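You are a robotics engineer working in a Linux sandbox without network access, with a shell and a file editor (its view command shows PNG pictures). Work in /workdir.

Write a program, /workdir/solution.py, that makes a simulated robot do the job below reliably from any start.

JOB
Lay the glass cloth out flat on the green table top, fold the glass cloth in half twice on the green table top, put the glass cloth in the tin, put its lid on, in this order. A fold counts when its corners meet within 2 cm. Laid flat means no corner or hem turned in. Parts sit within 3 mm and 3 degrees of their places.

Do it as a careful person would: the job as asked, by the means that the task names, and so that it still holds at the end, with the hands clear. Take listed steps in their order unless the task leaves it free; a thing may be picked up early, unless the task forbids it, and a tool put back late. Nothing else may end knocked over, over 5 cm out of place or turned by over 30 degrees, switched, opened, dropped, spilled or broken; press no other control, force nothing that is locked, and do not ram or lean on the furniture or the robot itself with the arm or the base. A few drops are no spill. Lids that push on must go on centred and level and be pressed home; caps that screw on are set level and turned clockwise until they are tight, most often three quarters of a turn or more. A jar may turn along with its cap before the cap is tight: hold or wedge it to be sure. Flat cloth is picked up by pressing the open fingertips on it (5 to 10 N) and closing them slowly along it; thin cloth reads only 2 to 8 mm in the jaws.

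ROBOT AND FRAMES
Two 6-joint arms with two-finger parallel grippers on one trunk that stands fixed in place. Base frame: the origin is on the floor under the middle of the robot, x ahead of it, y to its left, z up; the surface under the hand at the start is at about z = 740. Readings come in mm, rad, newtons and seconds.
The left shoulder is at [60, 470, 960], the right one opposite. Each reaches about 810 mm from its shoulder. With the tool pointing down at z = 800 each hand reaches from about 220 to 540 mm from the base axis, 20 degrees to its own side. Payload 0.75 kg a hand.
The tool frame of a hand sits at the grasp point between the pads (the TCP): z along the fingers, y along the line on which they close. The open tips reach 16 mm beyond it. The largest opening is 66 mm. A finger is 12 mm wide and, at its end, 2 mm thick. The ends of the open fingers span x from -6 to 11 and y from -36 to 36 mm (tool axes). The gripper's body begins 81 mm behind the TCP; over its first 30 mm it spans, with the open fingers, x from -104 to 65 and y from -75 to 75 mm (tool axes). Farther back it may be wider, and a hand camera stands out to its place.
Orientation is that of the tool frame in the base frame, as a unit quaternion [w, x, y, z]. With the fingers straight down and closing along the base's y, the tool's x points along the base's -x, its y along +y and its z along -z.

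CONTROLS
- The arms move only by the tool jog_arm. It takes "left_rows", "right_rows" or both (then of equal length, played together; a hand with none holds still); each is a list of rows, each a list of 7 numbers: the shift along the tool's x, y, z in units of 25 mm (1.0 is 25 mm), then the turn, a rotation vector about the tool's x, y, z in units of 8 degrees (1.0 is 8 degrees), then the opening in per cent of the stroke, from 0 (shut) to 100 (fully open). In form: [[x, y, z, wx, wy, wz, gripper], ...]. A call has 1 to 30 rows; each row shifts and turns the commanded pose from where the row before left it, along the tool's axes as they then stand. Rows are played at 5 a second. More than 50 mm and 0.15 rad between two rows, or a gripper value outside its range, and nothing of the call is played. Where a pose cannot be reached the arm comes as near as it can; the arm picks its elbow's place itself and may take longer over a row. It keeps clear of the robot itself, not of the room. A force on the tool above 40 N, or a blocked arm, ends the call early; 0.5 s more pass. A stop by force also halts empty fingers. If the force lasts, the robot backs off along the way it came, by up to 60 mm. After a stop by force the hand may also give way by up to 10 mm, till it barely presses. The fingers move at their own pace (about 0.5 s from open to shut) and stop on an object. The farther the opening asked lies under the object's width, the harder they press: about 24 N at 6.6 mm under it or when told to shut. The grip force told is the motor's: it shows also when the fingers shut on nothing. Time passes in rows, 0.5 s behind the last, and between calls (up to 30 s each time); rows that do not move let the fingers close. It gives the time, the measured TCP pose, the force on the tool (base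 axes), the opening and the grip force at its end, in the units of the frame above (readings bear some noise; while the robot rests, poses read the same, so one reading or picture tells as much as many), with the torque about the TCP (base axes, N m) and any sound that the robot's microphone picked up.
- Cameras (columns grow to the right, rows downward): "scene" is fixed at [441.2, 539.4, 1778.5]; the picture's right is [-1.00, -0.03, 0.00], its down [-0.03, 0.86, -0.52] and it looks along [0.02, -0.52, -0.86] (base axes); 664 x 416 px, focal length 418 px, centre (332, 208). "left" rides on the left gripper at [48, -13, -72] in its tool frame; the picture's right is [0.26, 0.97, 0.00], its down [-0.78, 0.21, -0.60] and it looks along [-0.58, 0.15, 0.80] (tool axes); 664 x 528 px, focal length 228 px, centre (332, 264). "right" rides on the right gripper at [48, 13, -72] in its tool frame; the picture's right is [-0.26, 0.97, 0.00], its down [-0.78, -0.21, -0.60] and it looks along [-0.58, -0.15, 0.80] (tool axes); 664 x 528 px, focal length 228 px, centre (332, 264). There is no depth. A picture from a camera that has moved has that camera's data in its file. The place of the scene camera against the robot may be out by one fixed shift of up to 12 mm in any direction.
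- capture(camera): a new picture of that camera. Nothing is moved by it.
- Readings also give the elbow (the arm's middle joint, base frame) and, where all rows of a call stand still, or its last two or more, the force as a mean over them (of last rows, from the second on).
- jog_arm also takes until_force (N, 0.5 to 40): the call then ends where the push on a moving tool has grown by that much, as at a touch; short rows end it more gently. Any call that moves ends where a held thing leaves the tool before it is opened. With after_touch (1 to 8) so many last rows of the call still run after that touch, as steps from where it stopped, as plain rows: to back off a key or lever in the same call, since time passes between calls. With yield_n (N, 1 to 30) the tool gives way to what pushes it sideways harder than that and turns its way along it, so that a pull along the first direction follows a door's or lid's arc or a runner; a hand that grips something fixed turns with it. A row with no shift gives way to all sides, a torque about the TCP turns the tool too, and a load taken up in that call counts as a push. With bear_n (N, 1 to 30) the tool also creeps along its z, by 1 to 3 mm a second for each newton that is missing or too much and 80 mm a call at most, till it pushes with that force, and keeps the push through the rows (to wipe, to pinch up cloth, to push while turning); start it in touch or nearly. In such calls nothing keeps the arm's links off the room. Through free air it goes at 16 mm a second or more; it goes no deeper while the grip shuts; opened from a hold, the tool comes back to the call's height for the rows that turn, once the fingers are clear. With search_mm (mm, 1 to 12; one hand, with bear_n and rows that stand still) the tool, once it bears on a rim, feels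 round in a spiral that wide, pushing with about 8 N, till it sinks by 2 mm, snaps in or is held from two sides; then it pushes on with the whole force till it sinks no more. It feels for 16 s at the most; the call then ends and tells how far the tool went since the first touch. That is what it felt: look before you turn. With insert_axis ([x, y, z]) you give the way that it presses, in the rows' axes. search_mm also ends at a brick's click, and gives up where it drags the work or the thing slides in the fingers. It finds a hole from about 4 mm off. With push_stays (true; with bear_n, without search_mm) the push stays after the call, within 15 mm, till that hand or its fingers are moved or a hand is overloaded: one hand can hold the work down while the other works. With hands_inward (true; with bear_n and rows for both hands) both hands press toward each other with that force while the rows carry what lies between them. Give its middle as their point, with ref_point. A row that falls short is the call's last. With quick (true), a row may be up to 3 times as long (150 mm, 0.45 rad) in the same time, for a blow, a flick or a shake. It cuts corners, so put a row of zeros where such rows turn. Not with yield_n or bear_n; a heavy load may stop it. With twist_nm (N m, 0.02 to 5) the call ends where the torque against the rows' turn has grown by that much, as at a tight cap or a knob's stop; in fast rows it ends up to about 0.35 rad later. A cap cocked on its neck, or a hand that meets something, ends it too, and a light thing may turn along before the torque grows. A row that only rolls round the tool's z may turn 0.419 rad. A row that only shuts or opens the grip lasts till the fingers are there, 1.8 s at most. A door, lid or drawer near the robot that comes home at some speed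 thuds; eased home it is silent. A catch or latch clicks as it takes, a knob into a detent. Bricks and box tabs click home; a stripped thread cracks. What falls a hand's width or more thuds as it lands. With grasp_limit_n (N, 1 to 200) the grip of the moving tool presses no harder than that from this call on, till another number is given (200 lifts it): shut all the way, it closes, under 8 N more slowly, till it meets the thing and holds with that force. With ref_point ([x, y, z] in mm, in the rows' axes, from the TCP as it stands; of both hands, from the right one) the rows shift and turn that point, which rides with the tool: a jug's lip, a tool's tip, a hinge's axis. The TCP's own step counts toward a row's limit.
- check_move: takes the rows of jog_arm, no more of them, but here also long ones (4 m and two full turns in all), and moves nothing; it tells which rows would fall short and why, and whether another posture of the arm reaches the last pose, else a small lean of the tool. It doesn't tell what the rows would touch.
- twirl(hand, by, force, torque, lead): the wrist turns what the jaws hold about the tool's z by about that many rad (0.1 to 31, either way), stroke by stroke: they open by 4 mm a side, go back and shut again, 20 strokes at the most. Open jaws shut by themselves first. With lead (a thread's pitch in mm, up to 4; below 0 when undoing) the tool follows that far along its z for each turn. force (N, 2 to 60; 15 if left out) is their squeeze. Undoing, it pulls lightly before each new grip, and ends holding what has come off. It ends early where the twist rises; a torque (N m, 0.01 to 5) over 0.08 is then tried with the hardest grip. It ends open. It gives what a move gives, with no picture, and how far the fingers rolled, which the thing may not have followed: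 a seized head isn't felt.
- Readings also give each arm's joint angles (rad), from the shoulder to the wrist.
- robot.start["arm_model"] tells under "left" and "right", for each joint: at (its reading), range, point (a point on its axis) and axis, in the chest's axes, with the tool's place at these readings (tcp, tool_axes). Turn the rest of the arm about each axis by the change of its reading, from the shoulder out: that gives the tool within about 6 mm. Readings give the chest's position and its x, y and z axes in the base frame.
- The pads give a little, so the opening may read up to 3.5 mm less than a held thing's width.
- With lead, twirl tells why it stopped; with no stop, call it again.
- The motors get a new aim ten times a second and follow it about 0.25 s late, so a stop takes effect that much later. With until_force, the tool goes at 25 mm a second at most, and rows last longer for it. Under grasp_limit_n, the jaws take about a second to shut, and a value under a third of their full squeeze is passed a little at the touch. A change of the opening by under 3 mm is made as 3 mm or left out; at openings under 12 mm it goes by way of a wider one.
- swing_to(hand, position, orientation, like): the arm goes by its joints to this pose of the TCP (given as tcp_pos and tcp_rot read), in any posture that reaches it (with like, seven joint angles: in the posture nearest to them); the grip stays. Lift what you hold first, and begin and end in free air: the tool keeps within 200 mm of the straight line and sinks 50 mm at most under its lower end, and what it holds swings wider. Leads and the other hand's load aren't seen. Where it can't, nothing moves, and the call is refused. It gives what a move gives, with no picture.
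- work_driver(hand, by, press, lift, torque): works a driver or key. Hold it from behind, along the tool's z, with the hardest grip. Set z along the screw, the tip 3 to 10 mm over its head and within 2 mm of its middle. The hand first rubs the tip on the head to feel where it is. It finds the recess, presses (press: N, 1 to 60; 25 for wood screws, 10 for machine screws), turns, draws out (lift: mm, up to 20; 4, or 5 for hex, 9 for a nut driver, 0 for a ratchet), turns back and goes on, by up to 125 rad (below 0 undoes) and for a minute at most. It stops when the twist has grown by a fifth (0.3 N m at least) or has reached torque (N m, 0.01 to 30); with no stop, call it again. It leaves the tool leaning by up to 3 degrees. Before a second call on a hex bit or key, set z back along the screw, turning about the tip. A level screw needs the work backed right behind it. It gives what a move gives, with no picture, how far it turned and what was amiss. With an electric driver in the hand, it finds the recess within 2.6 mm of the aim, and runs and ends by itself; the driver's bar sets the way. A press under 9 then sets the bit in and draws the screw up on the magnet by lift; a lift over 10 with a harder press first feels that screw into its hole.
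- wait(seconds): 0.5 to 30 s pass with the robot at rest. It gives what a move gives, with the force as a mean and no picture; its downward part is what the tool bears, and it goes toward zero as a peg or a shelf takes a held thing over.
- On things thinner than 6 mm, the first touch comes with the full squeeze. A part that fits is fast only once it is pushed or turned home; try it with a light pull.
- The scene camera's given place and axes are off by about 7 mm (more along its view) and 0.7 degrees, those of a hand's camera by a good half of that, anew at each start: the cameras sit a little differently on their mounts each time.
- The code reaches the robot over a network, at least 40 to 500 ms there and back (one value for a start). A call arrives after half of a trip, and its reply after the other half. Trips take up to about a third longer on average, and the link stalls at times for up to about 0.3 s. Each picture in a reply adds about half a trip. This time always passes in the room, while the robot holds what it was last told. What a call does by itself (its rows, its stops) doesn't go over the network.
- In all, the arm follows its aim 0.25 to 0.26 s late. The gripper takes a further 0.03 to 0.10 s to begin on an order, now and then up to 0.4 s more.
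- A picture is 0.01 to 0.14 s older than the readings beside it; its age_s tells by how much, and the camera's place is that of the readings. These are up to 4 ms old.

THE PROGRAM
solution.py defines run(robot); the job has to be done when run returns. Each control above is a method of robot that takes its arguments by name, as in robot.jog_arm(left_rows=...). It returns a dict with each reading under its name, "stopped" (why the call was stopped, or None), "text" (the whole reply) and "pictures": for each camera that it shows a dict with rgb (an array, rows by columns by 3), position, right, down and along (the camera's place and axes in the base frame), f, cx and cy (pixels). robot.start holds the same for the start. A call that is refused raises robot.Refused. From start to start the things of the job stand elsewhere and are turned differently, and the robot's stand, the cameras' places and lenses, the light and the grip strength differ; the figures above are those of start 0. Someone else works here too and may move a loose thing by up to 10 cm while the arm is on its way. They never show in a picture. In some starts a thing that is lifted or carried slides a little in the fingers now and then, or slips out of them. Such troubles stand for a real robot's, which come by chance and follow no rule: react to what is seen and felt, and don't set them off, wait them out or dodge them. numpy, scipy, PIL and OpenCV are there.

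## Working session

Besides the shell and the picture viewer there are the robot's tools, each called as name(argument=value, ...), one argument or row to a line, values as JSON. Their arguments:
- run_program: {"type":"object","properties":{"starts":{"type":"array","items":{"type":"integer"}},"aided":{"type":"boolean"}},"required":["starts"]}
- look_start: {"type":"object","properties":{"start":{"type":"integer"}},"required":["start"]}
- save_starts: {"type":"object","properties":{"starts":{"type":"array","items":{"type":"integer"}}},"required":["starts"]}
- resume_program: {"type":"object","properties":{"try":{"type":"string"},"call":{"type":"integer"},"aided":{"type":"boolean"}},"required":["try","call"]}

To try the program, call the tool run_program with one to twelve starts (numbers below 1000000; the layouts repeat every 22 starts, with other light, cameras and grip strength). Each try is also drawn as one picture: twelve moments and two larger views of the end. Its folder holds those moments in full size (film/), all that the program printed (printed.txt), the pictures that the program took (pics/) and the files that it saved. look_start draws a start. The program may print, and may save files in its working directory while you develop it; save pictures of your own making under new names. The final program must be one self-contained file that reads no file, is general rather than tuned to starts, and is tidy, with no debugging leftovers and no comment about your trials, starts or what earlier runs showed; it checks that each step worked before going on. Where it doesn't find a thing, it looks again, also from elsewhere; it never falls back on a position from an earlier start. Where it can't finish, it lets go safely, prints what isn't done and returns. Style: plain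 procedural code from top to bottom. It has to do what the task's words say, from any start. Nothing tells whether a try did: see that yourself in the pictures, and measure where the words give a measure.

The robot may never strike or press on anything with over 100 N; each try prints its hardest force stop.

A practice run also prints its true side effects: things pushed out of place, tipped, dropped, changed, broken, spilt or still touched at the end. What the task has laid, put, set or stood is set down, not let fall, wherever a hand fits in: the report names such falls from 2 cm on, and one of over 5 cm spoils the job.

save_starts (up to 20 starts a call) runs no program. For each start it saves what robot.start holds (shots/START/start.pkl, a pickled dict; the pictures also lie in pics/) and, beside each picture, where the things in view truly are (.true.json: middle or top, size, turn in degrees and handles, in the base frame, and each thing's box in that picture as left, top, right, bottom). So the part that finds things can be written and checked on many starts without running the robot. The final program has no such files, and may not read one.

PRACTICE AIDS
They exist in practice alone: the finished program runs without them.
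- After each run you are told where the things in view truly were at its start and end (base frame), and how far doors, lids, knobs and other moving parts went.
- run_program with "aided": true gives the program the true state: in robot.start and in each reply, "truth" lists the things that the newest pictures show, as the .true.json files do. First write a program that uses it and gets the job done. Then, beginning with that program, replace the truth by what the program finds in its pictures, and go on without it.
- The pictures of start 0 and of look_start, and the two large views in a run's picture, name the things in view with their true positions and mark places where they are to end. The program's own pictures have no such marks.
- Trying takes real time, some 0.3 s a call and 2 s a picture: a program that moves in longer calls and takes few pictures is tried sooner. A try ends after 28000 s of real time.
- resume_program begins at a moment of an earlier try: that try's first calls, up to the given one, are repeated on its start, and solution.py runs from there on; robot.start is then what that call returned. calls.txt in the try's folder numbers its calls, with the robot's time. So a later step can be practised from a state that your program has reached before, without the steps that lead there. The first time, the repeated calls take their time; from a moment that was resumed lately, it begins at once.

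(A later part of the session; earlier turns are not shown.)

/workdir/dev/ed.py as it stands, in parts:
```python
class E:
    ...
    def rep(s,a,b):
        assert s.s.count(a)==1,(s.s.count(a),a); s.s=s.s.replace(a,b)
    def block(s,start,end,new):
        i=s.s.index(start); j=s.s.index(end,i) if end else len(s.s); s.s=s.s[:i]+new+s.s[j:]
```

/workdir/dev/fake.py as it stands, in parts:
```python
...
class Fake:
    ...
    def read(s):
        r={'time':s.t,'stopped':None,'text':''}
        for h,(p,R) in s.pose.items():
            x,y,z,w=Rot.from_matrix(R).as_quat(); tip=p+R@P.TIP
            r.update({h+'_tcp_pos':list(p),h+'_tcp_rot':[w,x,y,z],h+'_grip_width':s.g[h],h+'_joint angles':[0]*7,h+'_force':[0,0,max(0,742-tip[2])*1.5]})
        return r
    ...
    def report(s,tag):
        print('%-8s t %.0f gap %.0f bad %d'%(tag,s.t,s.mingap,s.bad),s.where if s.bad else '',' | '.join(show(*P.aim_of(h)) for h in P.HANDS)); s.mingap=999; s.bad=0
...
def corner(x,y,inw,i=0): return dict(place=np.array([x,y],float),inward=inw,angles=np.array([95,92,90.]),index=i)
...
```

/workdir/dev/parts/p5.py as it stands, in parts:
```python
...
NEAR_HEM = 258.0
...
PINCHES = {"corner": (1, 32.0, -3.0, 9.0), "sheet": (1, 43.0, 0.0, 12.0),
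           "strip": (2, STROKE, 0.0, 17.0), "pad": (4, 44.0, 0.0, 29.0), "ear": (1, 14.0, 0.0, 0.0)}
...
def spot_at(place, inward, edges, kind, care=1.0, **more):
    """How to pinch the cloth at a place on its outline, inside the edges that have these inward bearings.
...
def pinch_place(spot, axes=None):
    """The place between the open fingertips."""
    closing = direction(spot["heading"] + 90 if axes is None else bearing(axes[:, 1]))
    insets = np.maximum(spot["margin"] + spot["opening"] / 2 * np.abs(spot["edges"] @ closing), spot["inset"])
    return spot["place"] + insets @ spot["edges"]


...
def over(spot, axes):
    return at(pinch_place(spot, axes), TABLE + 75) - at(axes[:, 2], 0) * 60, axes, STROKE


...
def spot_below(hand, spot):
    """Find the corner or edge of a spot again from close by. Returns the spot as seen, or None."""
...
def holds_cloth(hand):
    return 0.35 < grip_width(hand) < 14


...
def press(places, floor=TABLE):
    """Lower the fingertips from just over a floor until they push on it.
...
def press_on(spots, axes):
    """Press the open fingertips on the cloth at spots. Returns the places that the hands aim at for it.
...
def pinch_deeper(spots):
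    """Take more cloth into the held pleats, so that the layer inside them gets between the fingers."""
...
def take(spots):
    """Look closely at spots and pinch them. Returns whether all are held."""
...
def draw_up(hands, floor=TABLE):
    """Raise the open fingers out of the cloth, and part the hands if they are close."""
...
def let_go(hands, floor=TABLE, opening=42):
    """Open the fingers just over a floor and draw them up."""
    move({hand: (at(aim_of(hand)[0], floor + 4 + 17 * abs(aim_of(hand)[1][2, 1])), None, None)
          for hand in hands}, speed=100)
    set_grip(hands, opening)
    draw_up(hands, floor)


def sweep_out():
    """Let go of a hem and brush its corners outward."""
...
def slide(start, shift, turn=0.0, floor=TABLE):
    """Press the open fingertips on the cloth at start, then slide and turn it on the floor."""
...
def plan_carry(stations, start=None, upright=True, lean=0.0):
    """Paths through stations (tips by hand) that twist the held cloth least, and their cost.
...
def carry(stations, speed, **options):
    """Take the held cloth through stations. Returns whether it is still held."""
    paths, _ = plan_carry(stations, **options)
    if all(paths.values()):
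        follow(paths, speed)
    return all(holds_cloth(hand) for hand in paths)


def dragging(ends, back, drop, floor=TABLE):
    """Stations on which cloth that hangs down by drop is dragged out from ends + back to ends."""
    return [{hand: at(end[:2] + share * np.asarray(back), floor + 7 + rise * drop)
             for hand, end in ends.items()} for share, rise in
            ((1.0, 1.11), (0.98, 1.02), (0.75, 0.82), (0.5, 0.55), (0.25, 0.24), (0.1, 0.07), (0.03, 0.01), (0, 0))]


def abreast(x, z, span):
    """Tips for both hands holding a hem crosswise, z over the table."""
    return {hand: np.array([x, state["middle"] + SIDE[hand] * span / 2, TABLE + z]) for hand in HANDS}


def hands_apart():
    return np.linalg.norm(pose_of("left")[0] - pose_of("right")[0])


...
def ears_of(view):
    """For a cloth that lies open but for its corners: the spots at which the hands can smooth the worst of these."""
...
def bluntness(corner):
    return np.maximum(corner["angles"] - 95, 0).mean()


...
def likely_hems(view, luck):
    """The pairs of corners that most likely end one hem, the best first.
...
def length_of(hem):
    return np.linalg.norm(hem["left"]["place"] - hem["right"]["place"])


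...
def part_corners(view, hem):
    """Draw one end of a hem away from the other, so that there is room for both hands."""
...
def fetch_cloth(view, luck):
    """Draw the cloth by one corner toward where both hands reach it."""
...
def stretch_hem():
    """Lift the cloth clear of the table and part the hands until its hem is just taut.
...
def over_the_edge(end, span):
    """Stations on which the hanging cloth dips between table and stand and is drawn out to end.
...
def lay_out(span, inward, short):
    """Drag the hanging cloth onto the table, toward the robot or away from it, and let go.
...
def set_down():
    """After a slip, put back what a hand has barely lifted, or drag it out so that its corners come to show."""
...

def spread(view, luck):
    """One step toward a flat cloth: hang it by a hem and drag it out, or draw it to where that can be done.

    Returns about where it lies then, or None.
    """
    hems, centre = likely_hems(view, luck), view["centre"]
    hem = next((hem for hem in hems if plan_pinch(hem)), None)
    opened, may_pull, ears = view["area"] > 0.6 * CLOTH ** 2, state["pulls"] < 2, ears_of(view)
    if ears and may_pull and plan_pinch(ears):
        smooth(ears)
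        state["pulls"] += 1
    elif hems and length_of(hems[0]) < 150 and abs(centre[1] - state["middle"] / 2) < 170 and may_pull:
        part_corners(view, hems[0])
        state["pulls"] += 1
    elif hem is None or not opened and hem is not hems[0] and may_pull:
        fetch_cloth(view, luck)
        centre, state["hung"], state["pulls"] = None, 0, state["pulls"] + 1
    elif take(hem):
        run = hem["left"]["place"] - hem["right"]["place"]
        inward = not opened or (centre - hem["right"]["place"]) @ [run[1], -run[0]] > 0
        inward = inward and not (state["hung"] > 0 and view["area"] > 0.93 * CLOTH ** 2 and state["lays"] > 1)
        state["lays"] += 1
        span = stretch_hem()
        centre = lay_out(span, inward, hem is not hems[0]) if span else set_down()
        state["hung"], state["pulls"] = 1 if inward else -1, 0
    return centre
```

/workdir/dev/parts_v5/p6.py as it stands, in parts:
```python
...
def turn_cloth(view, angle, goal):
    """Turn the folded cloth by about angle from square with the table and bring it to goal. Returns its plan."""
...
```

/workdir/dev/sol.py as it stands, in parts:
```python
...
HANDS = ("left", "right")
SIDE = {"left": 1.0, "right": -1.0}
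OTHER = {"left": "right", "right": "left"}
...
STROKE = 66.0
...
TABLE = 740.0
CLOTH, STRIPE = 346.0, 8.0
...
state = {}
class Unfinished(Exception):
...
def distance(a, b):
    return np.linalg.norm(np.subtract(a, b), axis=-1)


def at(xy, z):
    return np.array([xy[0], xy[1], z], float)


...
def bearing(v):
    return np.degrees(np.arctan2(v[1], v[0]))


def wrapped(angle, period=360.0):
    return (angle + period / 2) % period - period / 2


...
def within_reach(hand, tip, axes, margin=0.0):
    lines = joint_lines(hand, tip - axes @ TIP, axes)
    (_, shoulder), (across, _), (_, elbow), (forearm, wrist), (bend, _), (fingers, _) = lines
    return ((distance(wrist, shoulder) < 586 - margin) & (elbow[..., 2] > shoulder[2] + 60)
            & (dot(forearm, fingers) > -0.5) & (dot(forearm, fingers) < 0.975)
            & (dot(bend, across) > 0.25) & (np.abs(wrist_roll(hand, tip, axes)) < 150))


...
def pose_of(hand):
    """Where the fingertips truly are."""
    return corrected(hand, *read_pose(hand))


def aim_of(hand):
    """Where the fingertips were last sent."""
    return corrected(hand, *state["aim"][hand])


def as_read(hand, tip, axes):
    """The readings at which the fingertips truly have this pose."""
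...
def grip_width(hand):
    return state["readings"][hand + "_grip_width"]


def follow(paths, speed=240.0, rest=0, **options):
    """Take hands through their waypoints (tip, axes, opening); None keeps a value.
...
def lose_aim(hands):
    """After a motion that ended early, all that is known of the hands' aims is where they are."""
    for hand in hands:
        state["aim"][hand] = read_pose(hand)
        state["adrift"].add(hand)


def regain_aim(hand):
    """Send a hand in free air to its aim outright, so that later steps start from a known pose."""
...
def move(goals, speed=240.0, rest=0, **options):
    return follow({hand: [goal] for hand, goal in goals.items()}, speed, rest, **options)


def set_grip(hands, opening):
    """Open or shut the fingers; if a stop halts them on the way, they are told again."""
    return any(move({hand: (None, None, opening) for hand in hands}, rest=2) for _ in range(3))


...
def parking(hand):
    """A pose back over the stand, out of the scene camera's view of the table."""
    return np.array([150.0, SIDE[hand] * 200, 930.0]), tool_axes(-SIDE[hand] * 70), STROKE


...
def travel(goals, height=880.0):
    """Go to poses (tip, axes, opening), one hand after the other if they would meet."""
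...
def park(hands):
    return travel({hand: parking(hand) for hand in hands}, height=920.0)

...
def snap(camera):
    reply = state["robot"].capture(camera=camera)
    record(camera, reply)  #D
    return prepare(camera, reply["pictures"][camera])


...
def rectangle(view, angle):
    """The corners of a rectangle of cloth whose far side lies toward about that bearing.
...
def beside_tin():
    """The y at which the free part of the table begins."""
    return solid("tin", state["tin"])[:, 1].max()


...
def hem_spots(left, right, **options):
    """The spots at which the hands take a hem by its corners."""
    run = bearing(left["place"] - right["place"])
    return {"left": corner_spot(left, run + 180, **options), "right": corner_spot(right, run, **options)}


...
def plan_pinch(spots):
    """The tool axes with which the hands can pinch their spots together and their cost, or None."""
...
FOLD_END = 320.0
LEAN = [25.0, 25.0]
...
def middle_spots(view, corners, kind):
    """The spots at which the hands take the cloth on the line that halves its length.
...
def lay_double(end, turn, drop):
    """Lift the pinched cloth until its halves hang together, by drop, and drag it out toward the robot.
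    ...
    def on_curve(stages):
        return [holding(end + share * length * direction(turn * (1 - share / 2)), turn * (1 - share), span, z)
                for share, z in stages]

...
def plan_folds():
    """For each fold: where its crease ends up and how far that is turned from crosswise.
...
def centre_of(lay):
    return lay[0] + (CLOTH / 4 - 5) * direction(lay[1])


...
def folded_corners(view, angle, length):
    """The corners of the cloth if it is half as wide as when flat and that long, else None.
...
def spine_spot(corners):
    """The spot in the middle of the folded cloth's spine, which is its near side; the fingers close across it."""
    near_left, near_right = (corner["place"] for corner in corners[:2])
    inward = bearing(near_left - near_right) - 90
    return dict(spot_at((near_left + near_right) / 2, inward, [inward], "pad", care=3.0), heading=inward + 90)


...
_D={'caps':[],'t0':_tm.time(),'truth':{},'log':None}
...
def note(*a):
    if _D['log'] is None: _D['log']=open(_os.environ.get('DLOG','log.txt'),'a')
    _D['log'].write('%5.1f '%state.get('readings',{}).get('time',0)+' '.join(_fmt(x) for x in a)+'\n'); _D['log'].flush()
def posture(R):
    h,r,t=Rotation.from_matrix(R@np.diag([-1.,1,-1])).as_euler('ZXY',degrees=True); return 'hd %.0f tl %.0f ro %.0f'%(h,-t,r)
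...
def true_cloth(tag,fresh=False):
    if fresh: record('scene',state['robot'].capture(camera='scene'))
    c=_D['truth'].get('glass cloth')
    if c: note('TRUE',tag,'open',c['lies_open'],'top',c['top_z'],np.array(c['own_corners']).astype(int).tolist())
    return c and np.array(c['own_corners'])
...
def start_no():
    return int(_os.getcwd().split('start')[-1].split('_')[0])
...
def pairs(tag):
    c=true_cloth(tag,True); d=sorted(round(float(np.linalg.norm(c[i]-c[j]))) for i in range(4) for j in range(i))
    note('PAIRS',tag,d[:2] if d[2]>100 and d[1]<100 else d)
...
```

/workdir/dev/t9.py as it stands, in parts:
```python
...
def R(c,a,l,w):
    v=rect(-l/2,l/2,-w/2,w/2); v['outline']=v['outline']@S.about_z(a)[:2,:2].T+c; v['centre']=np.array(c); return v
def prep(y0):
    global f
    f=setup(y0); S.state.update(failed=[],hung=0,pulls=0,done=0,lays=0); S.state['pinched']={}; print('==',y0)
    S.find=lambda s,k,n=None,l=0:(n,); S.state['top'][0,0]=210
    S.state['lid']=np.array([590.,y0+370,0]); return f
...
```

```bash
cd /workdir; cat dev/t12.py; cat dev/fake.py; cat dev/off.py; grep -n -A3 'LOST None' runs/040_start5/log.txt | head -3 | cut -c1-500; grep -E '^4(2[4-9]|30)' runs/040_start5/log.txt | grep '  \. ' | cut -c1-120
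```

```text
import sys; sys.path.insert(0,'/workdir/dev')
import t9; from t9 import *
for y0 in [int(a) for a in sys.argv[1:]] or (-135,-35,65,165):
    f=prep(y0); m=S.state['middle']
    for x,inward in ((610,False),(270,False),(270,True)):
        sg=1 if x>400 else -1
        hem=S.hem_spots(corner(x,m+175,-90-45*sg),corner(x,m-175,90+45*sg))
        print('take',S.take(hem))
        if not S.plan_pinch(hem): continue
        S.carry([S.abreast(440,200,270),S.abreast(440,400,320)],220)
        S.lay_out(320,inward,False); f.report('laid'); S.park(S.HANDS)
    v=R([435,m],0,350,350); cs=S.rectangle(v,0)
    for k in ((0,1),(2,3)):
        orig=S.rectangle; S.rectangle=lambda *a:[dict(c,missing=18 if i in k else 0) for i,c in enumerate(cs)]
        ears=S.ears_of(v); S.rectangle=orig
        if S.plan_pinch(ears): S.smooth(ears); f.report('smooth')
        else: print('no plan',k)
import sys; sys.path.insert(0,'/workdir/dev')
from off import *
from scipy.spatial.transform import Rotation as Rot
class Fake:
    Refused=RuntimeError
    def __init__(s,verbose=True):
        s.pose={h:(P.parking(h)[0]-P.parking(h)[1]@P.TIP,P.parking(h)[1]) for h in P.HANDS}; s.g={h:66. for h in P.HANDS}; s.t=0; s.mingap=999; s.bad=0; s.held=2.5
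    def read(s):
        r={'time':s.t,'stopped':None,'text':''}
        for h,(p,R) in s.pose.items():
            x,y,z,w=Rot.from_matrix(R).as_quat(); tip=p+R@P.TIP
            r.update({h+'_tcp_pos':list(p),h+'_tcp_rot':[w,x,y,z],h+'_grip_width':s.g[h],h+'_joint angles':[0]*7,h+'_force':[0,0,max(0,742-tip[2])*1.5]})
        return r
    def jog_arm(s,**k):
        n=max(len(v) for a,v in k.items() if a.endswith('_rows')); assert n<=30
        for i in range(n):
            for h in P.HANDS:
                if h+'_rows' in k:
                    r=np.array(k[h+'_rows'][i]); p,R=s.pose[h]
                    assert np.linalg.norm(r[:3])<=2 and np.linalg.norm(r[3:6])*8<=8.59
                    s.pose[h]=(p+R@r[:3]*25,R@Rot.from_rotvec(np.radians(r[3:6]*8)).as_matrix()); s.g[h]=max(s.held,r[6]*.66)
                    p,R=s.pose[h]
                    if not P.within_reach(h,p+R@P.TIP,R,-8) or not P.clear_of_things(p+R@P.TIP+[3,0,8],R): s.bad+=1; s.where=(h,p+R@P.TIP,P.within_reach(h,p+R@P.TIP,R,-8))
            s.mingap=min(s.mingap,P.gap_between(*[P.arm_balls(h,p+R@P.TIP,R) for h,(p,R) in s.pose.items()]))
        s.t+=n*.2+.7
        return s.read()
    def swing_to(s,**k): return s.read()
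    def report(s,tag):
        print('%-8s t %.0f gap %.0f bad %d'%(tag,s.t,s.mingap,s.bad),s.where if s.bad else '',' | '.join(show(*P.aim_of(h)) for h in P.HANDS)); s.mingap=999; s.bad=0
def show(p,R): return '(%.0f %.0f %.0f) '%tuple(p)+P.posture(R)
CONF={-35:0,65:33,-135:-88,-85:-42,165:138}
def setup(y0):
    reset(); f=Fake(); S=P.state
    S.update(robot=f,readings=f.read(),tin=np.array([410.,y0-345,0]),middle=CONF[y0],lid=np.array([450,min(y0+378,CONF[y0]+377),0.]),top=np.array([[220.,y0-490],[920,y0+490]]))
    S['aim']={h:P.read_pose(h) for h in P.HANDS}; S['opening']={h:100. for h in P.HANDS}
    P.PRESS_PICS=False; P.held_closeups=lambda *a:None; P.snap=lambda *a:None; P.edge_below=lambda h,c:c; P.true_cloth=lambda *a:None; P.spot_below=lambda h,c:c
    return f
def corner(x,y,inw,i=0): return dict(place=np.array([x,y],float),inward=inw,angles=np.array([95,92,90.]),index=i)
def rect(x0,x1,y0,y1):
    o=np.vstack([np.linspace(a,b,int(np.linalg.norm(np.subtract(a,b))),endpoint=False) for a,b in(((x0,y0),(x1,y0)),((x1,y0),(x1,y1)),((x1,y1),(x0,y1)),((x0,y1),(x0,y0)))])
    return dict(outline=o,seen=np.ones(len(o),bool),centre=o.mean(0),area=(x1-x0)*(y1-y0))
# offline helpers
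import os,sys,glob,pickle
os.environ['DLOG']='/tmp/dlog.txt'; os.environ['DPRE']='/tmp/dd/d'
os.system('rm -rf /tmp/dd /tmp/dlog.txt; mkdir -p /tmp/dd')
sys.path.insert(0,'/workdir/dev')
import numpy as np, cv2, dl
import sol as P
np.set_printoptions(suppress=True,linewidth=200,precision=1)
def reset():
    P.state.clear()
    P.state.update({'shoulder':{'left':np.array([60.,470,960]),'right':np.array([60.,-470,960])},'offsets':{c:np.zeros(6) for c in('scene','left','right')},'mount':{h:np.zeros(3) for h in P.HANDS},'mounts seen':{h:[] for h in P.HANDS},'table colour':{},'sightings':[],'adrift':set()})
def shot(c,cal=False):
    P.state['readings']=c['read']
    s=P.prepare(c['cam'],c['pic'])
    if cal:
        P.state['offsets']=c['cal']['offsets']; P.state['mount']=dict(c['cal']['mount'])
        for k in('tin','top'):
            if c['cal'].get(k) is not None: P.state[k]=c['cal'][k]
    for t in c['truth'] or []:
        if 'centre' in t: P._D['truth'][t['name']]=t
    return s
def sheet(out,cols=6,sc=1.,pat='/tmp/dd/d*.png'):
    ims=[cv2.imread(f) for f in sorted(glob.glob(pat))]
    dl.grid([cv2.resize(i,None,fx=sc,fy=sc,interpolation=cv2.INTER_AREA)[...,::-1] for i in ims],cols,out)
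549:429.3 LOST None ((left [322.5 186.4 923.1] [385.0 232.9 1029.1]) (right [327.3 -89.1 930.8] [387.0 -138.1 1032.5])) (left hand out of reach, approached as far as the arm can: row 9 (row 9: joint 6 at its end (1 is at the shoulder); short by 6.0 mm and 0.122 rad) left joints allow a turn about the tool's z of: [6.109, 0.0] right joints allow a turn about the tool's z of: [4.014, -2.094])
550-429.3   . l [327.2 177.7 910.0] lag [0.00 0.00 0.00] hd 138 tl -10 ro 11 F [0.60 -0.60 -2.70] g 66.0 w1437
551-429.3   . r [327.3 -88.5 912.9] lag [0.00 0.00 0.00] hd 91 tl 25 ro -0 F [-0.30 0.50 -4.2] g 65.5 w1437
425.5   . l [310.3 107.7 755.0] lag [5.3 -7.1 10.5] hd 91 tl -17 ro -2 F [-1.20 -0.10 0.80] g 42.1 w1430
425.5   . r [309.2 -19.8 750.3] lag [4.2 5.0 5.7] hd 90 tl 30 ro -2 F [0.80 1.50 1.90] g 41.4 w1430
426.9   . l [303.8 150.6 826.8] lag [-1.23 -4.2 -3.2] hd 90 tl -15 ro -1 F [1.50 -2.40 -1.90] g 42.1 w1434
426.9   . r [305.1 -62.0 825.4] lag [0.09 2.87 -4.6] hd 90 tl 30 ro -1 F [3.1 3.8 -2.40] g 41.4 w1434
429.3   . l [327.2 177.7 910.0] lag [0.00 0.00 0.00] hd 138 tl -10 ro 11 F [0.60 -0.60 -2.70] g 66.0 w1437
429.3   . r [327.3 -88.5 912.9] lag [0.00 0.00 0.00] hd 91 tl 25 ro -0 F [-0.30 0.50 -4.2] g 65.5 w1437
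430.3   . l [328.1 179.0 910.3] lag [0.00 0.00 0.00] hd 139 tl -9 ro 11 F [-1.20 -0.50 -3.0] g 66.0 w1438
430.3   . r [331.4 -91.8 918.3] lag [0.00 0.00 0.00] hd 91 tl 24 ro -0 F [0.10 -0.60 -3.5] g 65.5 w1438
```

```bash
cd /workdir; grep -E 'options|top \[' runs/040_start16/log.txt | cut -c1-200; cat dev/t9.py; cat > /tmp/q.py <<'E'
import sys; sys.path.insert(0,'/workdir/dev')
import t9; from t9 import *
f=prep(165)
for L,Rr in (((520,300),(490,-38)),((560,300),(540,-38)),((600,300),(600,-30))):
    hem=S.hem_spots(corner(*L,-135),corner(*Rr,135))
    for h in S.HANDS:
        p=S.plan_pinch({h:hem[h]}); print(h,p and (S.posture(p[0][h]),p[1]))
E
cd /tmp; python3 q.py
```

```text
 12.8 top [[209.8 -336.9] [930.6 664.2]] middle 138.6
 37.9 options ((-39.1 [422.1 175.4] [483.3 50.3]) (-28.8 [506.4 290.9] [422.1 175.4]) (-26.0 [428.4 138.4] [483.3 50.3]))
119.1 options ((-81.2 [476.4 200.4] [445.1 50.1]) (-55.2 [476.4 200.4] [482.5 19.5]) (-26.6 [445.1 50.1] [591.5 -51.7]))
180.6 options ((4.2 [593.6 279.6] [608.2 0.71]) (24.3 [243.4 278.0] [260.4 -21.0]) (28.1 [593.6 279.6] [243.4 278.0]))
232.2 options ((7.9 [542.3 246.9] [476.6 -46.7]) (17.3 [214.0 257.9] [542.3 246.9]) (18.1 [542.3 246.9] [214.0 257.9]))
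287.8 options ((14.4 [511.6 283.8] [504.5 -31.0]) (17.0 [241.4 267.1] [263.6 -30.9]) (24.8 [511.6 283.8] [241.4 267.1]))
343.4 options ((12.6 [533.5 247.8] [463.8 -47.9]) (24.3 [254.9 282.2] [257.9 -18.5]) (27.1 [254.9 282.2] [533.5 247.8]))
393.6 options ((16.6 [567.1 255.9] [502.7 -40.5]) (17.2 [249.8 274.3] [567.1 255.9]) (18.5 [567.1 255.9] [249.8 274.3]))
448.8 options ((9.8 [259.5 292.7] [248.8 -24.1]) (10.2 [556.9 257.3] [512.6 -31.8]) (23.9 [248.8 -24.1] [512.6 -31.8]))
503.1 options ((5.9 [633.3 259.3] [613.2 -28.2]) (22.5 [273.3 300.3] [264.5 -15.7]) (24.9 [273.3 300.3] [633.3 259.3]))
import sys,os,time; sys.path.insert(0,'/workdir/dev')
import fake, sol as S, numpy as np
from fake import *
op,ol,oc=S.pinch,S.let_go,S.carry
V=os.environ.get('V')
def pin(spots,axes):
    f.held=4.5; op(spots,axes); f.report('pinch')
def lg(h,*a):
    f.report('end'); ol(h,*a)
def ca(st,sp,**k):
    p,c=S.plan_carry(st,**k); r=oc(st,sp,**k)
    if V:
        for w in zip(*p.values()): print('      ',' | '.join(show(*x[:2]) for x in w))
    if c/len(st)>110 or f.bad or f.mingap<15: f.report('c %.0f'%(c/len(st)))
    return r
S.pinch,S.let_go,S.carry=pin,lg,ca; S.measure_tin=lambda *a:None; S.pairs=S.draw=S.dump_state=S.true_thing=S.closeup=lambda *a:None
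S.note=lambda *a:print(*a) if a[0] in('lay','smooth') else None
S.to_middle_line=lambda *a:np.zeros(2); S.table_view=lambda *a:None; S.redness=lambda *a:np.zeros(3)
def R(c,a,l,w):
    v=rect(-l/2,l/2,-w/2,w/2); v['outline']=v['outline']@S.about_z(a)[:2,:2].T+c; v['centre']=np.array(c); return v
def prep(y0):
    global f
    f=setup(y0); S.state.update(failed=[],hung=0,pulls=0,done=0,lays=0); S.state['pinched']={}; print('==',y0)
    S.find=lambda s,k,n=None,l=0:(n,); S.state['top'][0,0]=210
    S.state['lid']=np.array([590.,y0+370,0]); return f
if __name__=='__main__':
  for y0 in [int(a) for a in sys.argv[1:]] or (-135,-85,-35,65,165):
    prep(y0); a,b=S.plan_folds()
    c=S.fold(S.middle_spots(None,S.rectangle(R([427,S.state['middle']],0,350,350),0),"sheet"),a); S.park(S.HANDS)
    st=S.rectangle(R(c,a[1],165,350),a[1]-np.sign(a[1])*90)
    c=S.fold(S.middle_spots(None,st,"strip"),b); print(c); S.park(S.HANDS)
== 165
left ('hd 0 tl -0 ro 0', np.float64(0.0))
right ('hd 90 tl 16 ro 0', np.float64(103.33333333333333))
left ('hd 0 tl -0 ro 0', np.float64(0.0))
right None
left ('hd 0 tl -0 ro 0', np.float64(0.0))
right None
```

```bash
cd /workdir; cp -r dev/parts dev/parts_v10; cat dev/ed.py
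PYTHONPATH=dev python3 - <<'E'
from ed import E
with E('p1') as e:
    e.rep('''    if abs(wrapped(last_base - base) + last_roll - roll) > 180:
''','''    swing = wrapped(last_base - base) + last_roll - roll
    if abs(swing) > 100 and swing * (start[1] @ turn)[2] < 0:
''')
    e.rep('''hand=hand, position=tcp.tolist(), like=list(state["readings"][hand + "_joint angles"]),''',
          '''hand=hand, position=tcp.tolist(), like=[*state["readings"][hand + "_joint angles"][:-1], 0.0],''')
    e.rep('''                           for hand, goal in stage.items()}) for extra in (0, 30)):
            return False
''','''                           for hand, goal in stage.items()}) for extra in (0, 30)):
            for hand in stage:
                if aim_of(hand)[0][2] > TABLE + 130 and state["opening"][hand] > 0:
                    state["aim"][hand] = as_read(hand, *parking(hand)[:2])
                    regain_aim(hand)
            return False
''')
    e.rep('''        note("REFUSED", refusal)  #D
        pass
''','''        note("REFUSED", refusal)  #D
        lose_aim([hand])
''')
with E('p4') as e:
    e.rep('nearest = beside_tin() + CLOTH / 2 + 28','nearest = beside_tin() + CLOTH / 2 + 40')
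with E('p5') as e:
    e.rep('''"pad": (4, 44.0, 0.0, 29.0), "ear": (1, 14.0, 0.0, 0.0)}''','''"end": (2, STROKE, 0.0, 55.0), "pad": (4, 28.0, -10.0, 0.0)}
TRIAL = {"force": 5, "rows": 5, "limit": {}}''')
    e.rep('''depths = {hand: 5 * spring[hand] - 1 for hand in places}''','''depths = {hand: TRIAL["force"] * spring[hand] - 1 for hand in places}''')
    e.rep('''free[hand] < 5]''','''free[hand] < TRIAL["force"]]''')
    e.rep('''np.linspace(0, 1, 6)[1:]] for hand, spot in spots.items()}):''','''np.linspace(0, 1, TRIAL["rows"] + 1)[1:]] for hand, spot in spots.items()}):''')
    e.rep('''    move({hand: (None, None, 14) for hand in spots})
''','''    move({hand: (None, None, 14) for hand in spots}, **TRIAL["limit"])
''')
    e.block('def pinch_deeper(spots):','def take(spots):','')
    e.block('def ears_of(view):','def bluntness(corner):','')
    e.rep('''    """Look closely at spots and pinch them. Returns whether all are held."""
    axes, _ = plan_pinch(spots) or (None, None)
    if not axes or not travel({hand: over(spots[hand], axes[hand]) for hand in spots}, height=865.0):
        return False
    seen = {hand: spot_below(hand, spot) for hand, spot in spots.items()}
    if not all(seen.values()):
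        state["failed"] += [spots[hand]["place"] for hand in spots if not seen[hand]]
        return False
    spots = seen
    if not all(within_reach(hand, at(pinch_place(spot, axes[hand]), TABLE), axes[hand])
               for hand, spot in spots.items()):
        axes, _ = plan_pinch(spots) or (None, None)
        if not axes:
            return False
''','''    """Look closely at spots and pinch them. Returns whether all are held."""
    def failed_at(hands):
        state["failed"] += [spots[hand]["place"] for hand in hands]
        state["misses"] += 1
        return False

    axes = hover_over(spots)
    seen = {hand: axes and spot_below(hand, spot) for hand, spot in spots.items()}
    if not all(seen.values()):
        return failed_at(hand for hand in spots if not seen[hand])
    if not all(within_reach(hand, at(pinch_place(spot, axes[hand]), TABLE), axes[hand])
               for hand, spot in seen.items()):
        axes = hover_over(seen)
        if not axes:
            return failed_at(spots)
    spots = seen
''')
    e.rep('''    if all(holds_cloth(hand) for hand in spots):
        state["failed"] = []
        return True
    state["failed"] += [spots[hand]["place"] for hand in spots if not holds_cloth(hand)]
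    let_go(spots)
    return False
''','''    empty = [hand for hand in spots if not holds_cloth(hand)]
    if empty:
        let_go(spots)
        return failed_at(empty)
    state["failed"], state["misses"] = [], 0
    return True
''')
    e.rep('''def to_middle_line(view''','''def hover_over(spots):
    """Bring the open hands over their spots. Returns the axes in which they are to pinch, or None."""
    axes, _ = plan_pinch(spots) or (None, None)
    arrived = axes and travel({hand: over(spots[hand], axes[hand]) for hand in spots}, height=865.0)
    return axes if arrived else None


def to_middle_line(view''')
    e.rep('''    The hands stand upright if they can, or else keep the tilt of their pinch; high up, their fingers lean away
    from the robot by lean. Stations out of reach are left out; the cost is then endless.''','''    The hands stand upright if they can, or else keep the tilt of their pinch; their fingers lean away
    from the robot by lean. Stations out of reach are left out; the cost is then endless.''')
    e.rep('''-np.radians(lean) * min(height / 120, 1) * at(''','''-np.radians(lean) * at(''')
    e.rep('''    In a heap the corners nearest the robot lie free. After the cloth has been laid,
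    the corners that hung down (far: 1, near: -1) are cleaner than those that were held.''','''    In a heap the corners nearest the robot lie free. After the cloth has been laid,
    the corners that hung down (far: 1, near: -1) are truer than those that were held.''')
    e.rep('''        ahead = corner["place"][0] - view["centre"][0]
''','''        trailing = (corner["place"][0] - view["centre"][0]) * (state["hung"] or -heaped)
''')
    e.rep('''0.5 * bluntness(corner) + 0.4 * ahead if heaped else bluntness(corner) - 0.025 * ahead * state["hung"])''','''0.5 * bluntness(corner) - 0.4 * trailing if heaped else bluntness(corner) - 0.025 * trailing)''')
    e.block('def lay_out(span, inward, short):','def set_down():','''def lay_out(span, inward):
    """Drag the hanging cloth onto the table and let go: away from the robot if that is asked for and can be done.

    Returns about where its centre lies.
    """
    ways = [] if inward else [over_the_edge(x, span) for x in (610, 595, 580)]
    ways += [dragging(abreast(NEAR_HEM + 10, 0, span), [x - NEAR_HEM - 10, 0], CLOTH - 10)
             for x in range(700, 400, -20)]
    stations = next((way for way in ways if plan_carry([way[0], way[-1]])[1] < 260), ways[-1])
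    start, end = stations[0]["left"][0], stations[-1]["left"][0]
    state["hung"] = 1 if start > end else -1
    note("lay", start, end)  #D
    if not carry(stations[:1], 200):
        return set_down()
    if carry(stations[1:], 200):
        sweep_out()
    else:
        let_go(HANDS)
    return np.array([end + np.clip(start - end, -CLOTH, CLOTH) / 2, state["middle"]])


''')
    s=e.s if hasattr(e,'s') else None
E
python3 - <<'E'
p='/workdir/dev/parts/p5.py'; s=open(p).read()
s=s[:s.index('def spread(view, luck):')]+'''def turn_cloth(view, turn):
    """Turn the cloth about its centre, and draw that to the middle of the table."""
    note("TURN", view["centre"], turn)  #D
    on_cloth = view["outline"][np.argmin(distance(view["outline"], view["centre"]))]
    if cv2.pointPolygonTest(view["outline"].astype(np.float32), view["centre"].tolist(), False) > 0:
        on_cloth = view["centre"]
    slide(on_cloth, [420.0, max(state["middle"], beside_tin() + 245)] - view["centre"], turn)


def spread(view, luck):
    """One step toward a flat cloth: hang it by a hem and drag it out, or draw it to where that can be done.

    Returns about where it lies then, or None.
    """
    hems, centre = likely_hems(view, luck), view["centre"]
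    hem = next((hem for hem in hems if plan_pinch(hem)), None)
    opened, may_pull = view["area"] > 0.6 * CLOTH ** 2, state["pulls"] < 2
    state["pulls"] += 1
    if state["misses"] > 1:
        turn_cloth(view, 45)
        centre, state["misses"] = None, 0
    elif hems and length_of(hems[0]) < 150 and abs(centre[1] - state["middle"] / 2) < 170 and may_pull:
        part_corners(view, hems[0])
    elif opened and hems and hem is not hems[0] and may_pull:
        turn_cloth(view, wrapped(180 - bearing((hems[0]["left"]["place"] + hems[0]["right"]["place"]) / 2 - centre)))
        centre, state["hung"] = None, -1
    elif hem is None or hem is not hems[0] and may_pull:
        fetch_cloth(view, luck)
        centre, state["hung"] = None, 0
    elif take(hem):
        run = hem["left"]["place"] - hem["right"]["place"]
        inward = not opened or (centre - hem["right"]["place"]) @ [run[1], -run[0]] > 0
        inward = inward and not (state["hung"] > 0 and view["area"] > 0.93 * CLOTH ** 2 and state["lays"] > 1)
        state["lays"], state["pulls"], span = state["lays"] + 1, 0, stretch_hem()
        centre = lay_out(span, inward) if span else set_down()
    return centre
'''
open(p,'w').write(s)
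E
PYTHONPATH=dev python3 - <<'E'
from ed import E
with E('p6') as e:
    e.rep('''LEAN = [25.0, 25.0]
LAYS = [2, 2]
''','''LEAN = 35.0
# By the layers that are pinched: the least and greatest width that the fingers read on a sound pleat.
SOUND_PLEAT = {1: (2.1, 3.2), 2: (4.05, 5.4)}
''')
    e.block('''    k = int(span < 250)''','def plan_folds():','''    held = held and carry(stations, 140, upright=False, lean=LEAN)
    pairs("HANG"); note("grips", [grip_width(hand) for hand in HANDS]); [snap(hand) for hand in HANDS]  #D
    held = held and carry(on_curve([(0.98, drop + 12), (0.7, drop - 9), (0.42, drop - 32), (0.18, 50),
                                    (0.07, 20), (0.02, 12), (0, 11)]), 140, upright=False, lean=LEAN)
    pairs("LAID"); note("grips", [grip_width(hand) for hand in HANDS])  #D
    return held


''')
    e.rep('np.array([FOLD_END - 15, max(','np.array([FOLD_END, max(')
    e.block('def fold(spots, lay):','def folded_corners(','''def pleats_sound(layers):
    """Lift the pleats a little and tell by their thickness whether all layers stay in them."""
    move({hand: (at(aim_of(hand)[0], TABLE + 32), None, None) for hand in HANDS}, speed=60, rest=6)
    note("SOUND", layers, [grip_width(hand) for hand in HANDS]); true_cloth("sound", True); [snap(hand) for hand in HANDS]  #D
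    return all(SOUND_PLEAT[layers][0] < grip_width(hand) < SOUND_PLEAT[layers][1] for hand in HANDS)


def put_back():
    """Press the held pleats on the table and open the fingers there, which takes them apart again."""
    places = {hand: aim_of(hand)[0][:2] for hand in HANDS}
    move({hand: (at(places[hand], TABLE + 14), None, None) for hand in HANDS}, speed=60, rest=3)
    press(places)
    set_grip(HANDS, 20)
    follow({hand: [(None, None, opening) for opening in (32, 44, 56, STROKE)] for hand in HANDS}, rest=2)
    draw_up(HANDS)


def stretch_strip(spots):
    """Press on both ends of the strip, whose middle line ran between spots, and pull its layers taut."""
    crease, opening = sorted((spot["place"] for spot in spots.values()), key=lambda place: place[0])
    along = spots["left"]["stripe"] * np.sign(spots["left"]["stripe"][1])
    ends = {}
    for hand in HANDS:
        inward = bearing(-SIDE[hand] * along)
        place = 0.35 * crease + 0.65 * opening + SIDE[hand] * CLOTH / 2 * along
        ends[hand] = spot_at(place, inward, [inward], "end")
    axes = hover_over(ends)
    true_cloth("put back", True)  #D
    if axes:
        press_on(ends, axes)
        move({hand: (aim_of(hand)[0] + at(SIDE[hand] * 32 * along, 0), None, None) for hand in HANDS}, speed=30, rest=2)
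        note("stretched", hands_apart(), [state["readings"][hand + "_force"] for hand in HANDS])  #D
        move({hand: (at(pose_of(hand)[0], TABLE + 10), None, None) for hand in HANDS}, speed=60)
        draw_up(HANDS)


def fold(spots, lay):
    """Lift the cloth by its middle line and lay it double. Returns whether that was done."""
    layers = spots["left"]["layers"]
    if not take(spots):
        return False
    if not pleats_sound(layers) and state["put back"] < 4:
        state["put back"] += 1
        put_back()
        if layers == 2:
            stretch_strip(spots)
        return False
    state["put back"], state["hung"] = 0, 1
    if lay_double(*lay, CLOTH / 2 + 13 - spots["left"]["opening"] / 2):
        let_go(HANDS, opening=STROKE)
    else:
        set_down()
    return True


''')
with E('p9') as e:
    e.rep('''"failed": [], "hung": 0,''','''"failed": [], "misses": 0, "put back": 0, "hung": 0,''')
    e.rep('''        elif spots and plan_pinch(spots):
            centre = fold(spots, second if strip else first)
            folds, lie, state["done"] = 2 if strip else 1, 0.0, 1
''','''        elif spots and plan_pinch(spots):
            centre, lay, state["done"] = view["centre"], second if strip else first, 1
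            if fold(spots, lay):
                centre, folds, lie = centre_of(lay), 2 if strip else 1, 0.0
''')
E
cat > dev/x20.py <<'E'
_run,_fold,_sound,_spread=run,fold,pleats_sound,spread
_G={'n':0,'pad':False}
def fold(spots,lay):
    if spots['left']['layers']==1:
        r=_fold(spots,lay); return r
    g=_G['rng']; _G['n']+=1
    ci,oi=[(7,17),(17,12),(28,12),(7,28),(17,17)][g.integers(5)]
    oh=max(HANDS,key=lambda h:spots[h]['place'][0])
    new={oh:dict(spots[oh],inset=float(oi)),OTHER[oh]:dict(spots[OTHER[oh]],inset=float(ci))}
    new={h:new[h] for h in HANDS}
    if plan_pinch(new): spots=new
    TRIAL.update(force=[5,14][g.integers(2)],rows=[5,14][g.integers(2)],limit=[{},{'grasp_limit_n':9.}][int(g.random()<.35)])
    note('TRIAL',_G['n'],'open',oh,'oi',spots[oh]['inset'],'ci',spots[OTHER[oh]]['inset'],'F',TRIAL['force'],'rows',TRIAL['rows'],'lim',bool(TRIAL['limit']),'back',state['put back'])
    try: r=_fold(spots,lay)
    finally:
        if TRIAL['limit']: move({h:(None,None,None) for h in HANDS},grasp_limit_n=200.)
        TRIAL.update(force=5,rows=5,limit={})
    _G['pad']=r
    return r
def pleats_sound(layers):
    ok=_sound(layers); TRIAL['force']=5
    return ok and not (layers==2 and _G['n']<=_G['forced'])
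def pad_variant():
    PINCHES['pad']=[(4,28.,-10.,0.),(4,42.,-10.,0.),(4,22.,-8.,0.)][_G['rng'].integers(3)]; note('PADVAR',PINCHES['pad'])
def spread(view,luck):
    if _G['pad']:
        _G['pad']=False; c=view['area']<.36*CLOTH**2 and rectangle(view,0)
        if c:
            pad_variant(); park(['left'])
            if take({'right':spine_spot(c)}):
                pairs('PADTAKEN'); snap('right')
                move({'right':(aim_of('right')[0]+[0,0,50],None,None)},speed=80,rest=3); pairs('PADUP'); note('grips',grip_width('right'))
                move({'right':(aim_of('right')[0]+[-15,0,-50],None,None)},speed=80); let_go(['right'])
            pad_variant(); return view['centre']
    return _spread(view,luck)
def run(robot):
    s=start_no(); _D['limit']=600
    k=[0,1,2,3,4,5,7,9,10,13,16,18].index(s)
    _G.update(rng=np.random.default_rng(100+s),forced=2*(k%2)); note('SETUP',_G['forced'])
    _b=begin
    def b(r): _b(r); pad_variant()
    globals()['begin']=b
    _run(robot)
E
dev/build.sh; sed -i 's/hung=0,pulls=0,done=0,lays=0)/hung=0,pulls=0,done=0,lays=0,misses=0); S.state["put back"]=0/; s/def lg(h,\*a):/def lg(h,*a,**k):/; s/ol(h,\*a)/ol(h,*a,**k)/' dev/t9.py
python3 - <<'E'
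p='/workdir/dev/t9.py'; s=open(p).read()
s=s[:s.index("if __name__")]+'''if __name__=='__main__':
  for y0 in [int(a) for a in sys.argv[1:]] or (-135,-85,-35,65,165):
    prep(y0); a,b=S.plan_folds(); S.SOUND_PLEAT[1]=(0,9)
    S.fold(S.middle_spots(None,S.rectangle(R([427,S.state['middle']],0,350,350),0),"sheet"),a); S.park(S.HANDS)
    st=S.rectangle(R(S.centre_of(a),a[1],175,350),a[1]-np.sign(a[1])*90)
    for ok in (0,1):
        S.SOUND_PLEAT[2]=(0,9*ok)
        print(S.fold(S.middle_spots(None,st,"strip"),b)); f.report('done'); S.park(S.HANDS)
'''
open(p,'w').write(s)
E
sed -i 's/65:33/65:46/; s/165:138/165:146/' dev/fake.py; cd /tmp; python3 /workdir/dev/t9.py
```

```text
class E:
    def __init__(s,name): s.p='/workdir/dev/'+(name if '/' in name or '.' in name else 'parts/%s.py'%name); s.s=open(s.p).read()
    def __enter__(s): return s
    def __exit__(s,t,*a):
        if t is None: open(s.p,'w').write(s.s)
    def rep(s,a,b):
        assert s.s.count(a)==1,(s.s.count(a),a); s.s=s.s.replace(a,b)
    def block(s,start,end,new):
        i=s.s.index(start); j=s.s.index(end,i) if end else len(s.s); s.s=s.s[:i]+new+s.s[j:]
== -135
pinch    t 14 gap 47 bad 0  (427 75 754) hd -90 tl -0 ro 0 | (427 -251 754) hd 90 tl -0 ro 0
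end      t 27 gap 22 bad 0  (381 111 751) hd -112 tl -5 ro 35 | (259 -191 751) hd 57 tl -29 ro -24
pinch    t 48 gap 29 bad 0  (329 -46 754) hd -22 tl 32 ro 0 | (462 -95 754) hd -22 tl -4 ro -0
False
done     t 72 gap 31 bad 0  (472 63 830) hd 68 tl -16 ro 0 | (361 -222 830) hd 68 tl -0 ro 0
pinch    t 92 gap 29 bad 0  (329 -46 754) hd -22 tl 32 ro 0 | (462 -95 754) hd -22 tl -4 ro -0
c 44     t 104 gap 38 bad 1 ('right', array([ 392. , -115.5,  807.7]), np.False_) (320 26 751) hd -92 tl 14 ro 35 | (320 -116 751) hd -92 tl -26 ro 5
end      t 104 gap 999 bad 0  (320 26 751) hd -92 tl 14 ro 35 | (320 -116 751) hd -92 tl -26 ro 5
True
done     t 108 gap 41 bad 0  (320 66 830) hd -92 tl 14 ro 35 | (320 -156 830) hd -92 tl -26 ro 5
== -85
pinch    t 14 gap 48 bad 0  (427 121 754) hd -90 tl -0 ro 0 | (427 -205 754) hd 90 tl -0 ro 0
end      t 26 gap 22 bad 0  (381 111 751) hd -112 tl -5 ro 35 | (259 -191 751) hd 57 tl -29 ro -24
pinch    t 47 gap 29 bad 0  (329 -46 754) hd -22 tl 32 ro 0 | (462 -95 754) hd -22 tl -4 ro -0
False
done     t 72 gap 31 bad 0  (472 63 830) hd 68 tl -16 ro 0 | (361 -222 830) hd 68 tl -0 ro 0
pinch    t 91 gap 29 bad 0  (329 -46 754) hd -22 tl 32 ro 0 | (462 -95 754) hd -22 tl -4 ro -0
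c 44     t 104 gap 38 bad 1 ('right', array([ 392. , -115.5,  807.7]), np.False_) (320 26 751) hd -92 tl 14 ro 35 | (320 -116 751) hd -92 tl -26 ro 5
end      t 104 gap 999 bad 0  (320 26 751) hd -92 tl 14 ro 35 | (320 -116 751) hd -92 tl -26 ro 5
True
done     t 108 gap 41 bad 0  (320 66 830) hd -92 tl 14 ro 35 | (320 -156 830) hd -92 tl -26 ro 5
== -35
pinch    t 13 gap 48 bad 0  (427 163 754) hd -90 tl -0 ro 0 | (427 -163 754) hd 90 tl -0 ro 0
end      t 26 gap 22 bad 0  (259 191 751) hd -57 tl -29 ro 24 | (381 -111 751) hd 112 tl -5 ro -35
pinch    t 47 gap 32 bad 0  (462 95 754) hd 22 tl -4 ro 0 | (329 46 754) hd 22 tl 32 ro 0
False
done     t 72 gap 31 bad 0  (361 222 830) hd -68 tl -0 ro 0 | (472 -63 830) hd -68 tl -16 ro 0
pinch    t 91 gap 38 bad 0  (462 95 754) hd 22 tl -4 ro 0 | (329 46 754) hd 22 tl 32 ro 0
c 44     t 104 gap 38 bad 1 ('left', array([392. , 115.5, 807.7]), np.False_) (320 116 751) hd 92 tl -26 ro -5 | (320 -26 751) hd 92 tl 14 ro -35
end      t 104 gap 999 bad 0  (320 116 751) hd 92 tl -26 ro -5 | (320 -26 751) hd 92 tl 14 ro -35
True
done     t 107 gap 41 bad 0  (320 156 830) hd 92 tl -26 ro -5 | (320 -66 830) hd 92 tl 14 ro -35
== 65
pinch    t 14 gap 48 bad 0  (427 209 754) hd -90 tl -0 ro 0 | (427 -117 754) hd 90 tl -0 ro 0
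end      t 27 gap 28 bad 0  (259 191 751) hd -57 tl -29 ro 24 | (381 -111 751) hd 112 tl -5 ro -35
pinch    t 48 gap 32 bad 0  (462 95 754) hd 22 tl -4 ro 0 | (329 46 754) hd 22 tl 32 ro 0
False
done     t 72 gap 31 bad 0  (361 222 830) hd -68 tl -0 ro 0 | (472 -63 830) hd -68 tl -16 ro 0
pinch    t 92 gap 38 bad 0  (462 95 754) hd 22 tl -4 ro 0 | (329 46 754) hd 22 tl 32 ro 0
c 44     t 104 gap 38 bad 1 ('left', array([392. , 115.5, 807.7]), np.False_) (320 116 751) hd 92 tl -26 ro -5 | (320 -26 751) hd 92 tl 14 ro -35
end      t 104 gap 999 bad 0  (320 116 751) hd 92 tl -26 ro -5 | (320 -26 751) hd 92 tl 14 ro -35
True
done     t 108 gap 41 bad 0  (320 156 830) hd 92 tl -26 ro -5 | (320 -66 830) hd 92 tl 14 ro -35
== 165
pinch    t 14 gap 68 bad 0  (427 309 754) hd -90 tl -0 ro 0 | (427 -17 754) hd 90 tl 8 ro 0
end      t 27 gap 44 bad 0  (259 259 751) hd -57 tl -29 ro 24 | (381 -43 751) hd 112 tl 5 ro -5
pinch    t 48 gap 38 bad 0  (462 163 754) hd 22 tl -4 ro 0 | (329 114 754) hd 22 tl 32 ro -0
False
done     t 73 gap 35 bad 13 ('right', array([471.5,   3.2, 739.8]), np.True_) (361 289 830) hd -68 tl -0 ro 0 | (471 3 830) hd 72 tl 24 ro 0
pinch    t 90 gap 38 bad 0  (462 163 754) hd 22 tl -4 ro 0 | (329 114 754) hd 22 tl 32 ro -0
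c 43     t 103 gap 38 bad 2 ('right', array([392. ,  -7.8, 807.7]), np.False_) (320 133 751) hd 92 tl -26 ro -5 | (320 -8 751) hd 92 tl 14 ro -35
end      t 103 gap 999 bad 0  (320 133 751) hd 92 tl -26 ro -5 | (320 -8 751) hd 92 tl 14 ro -35
True
done     t 106 gap 41 bad 0  (320 173 830) hd 92 tl -26 ro -5 | (320 -48 830) hd 92 tl 14 ro -35
```

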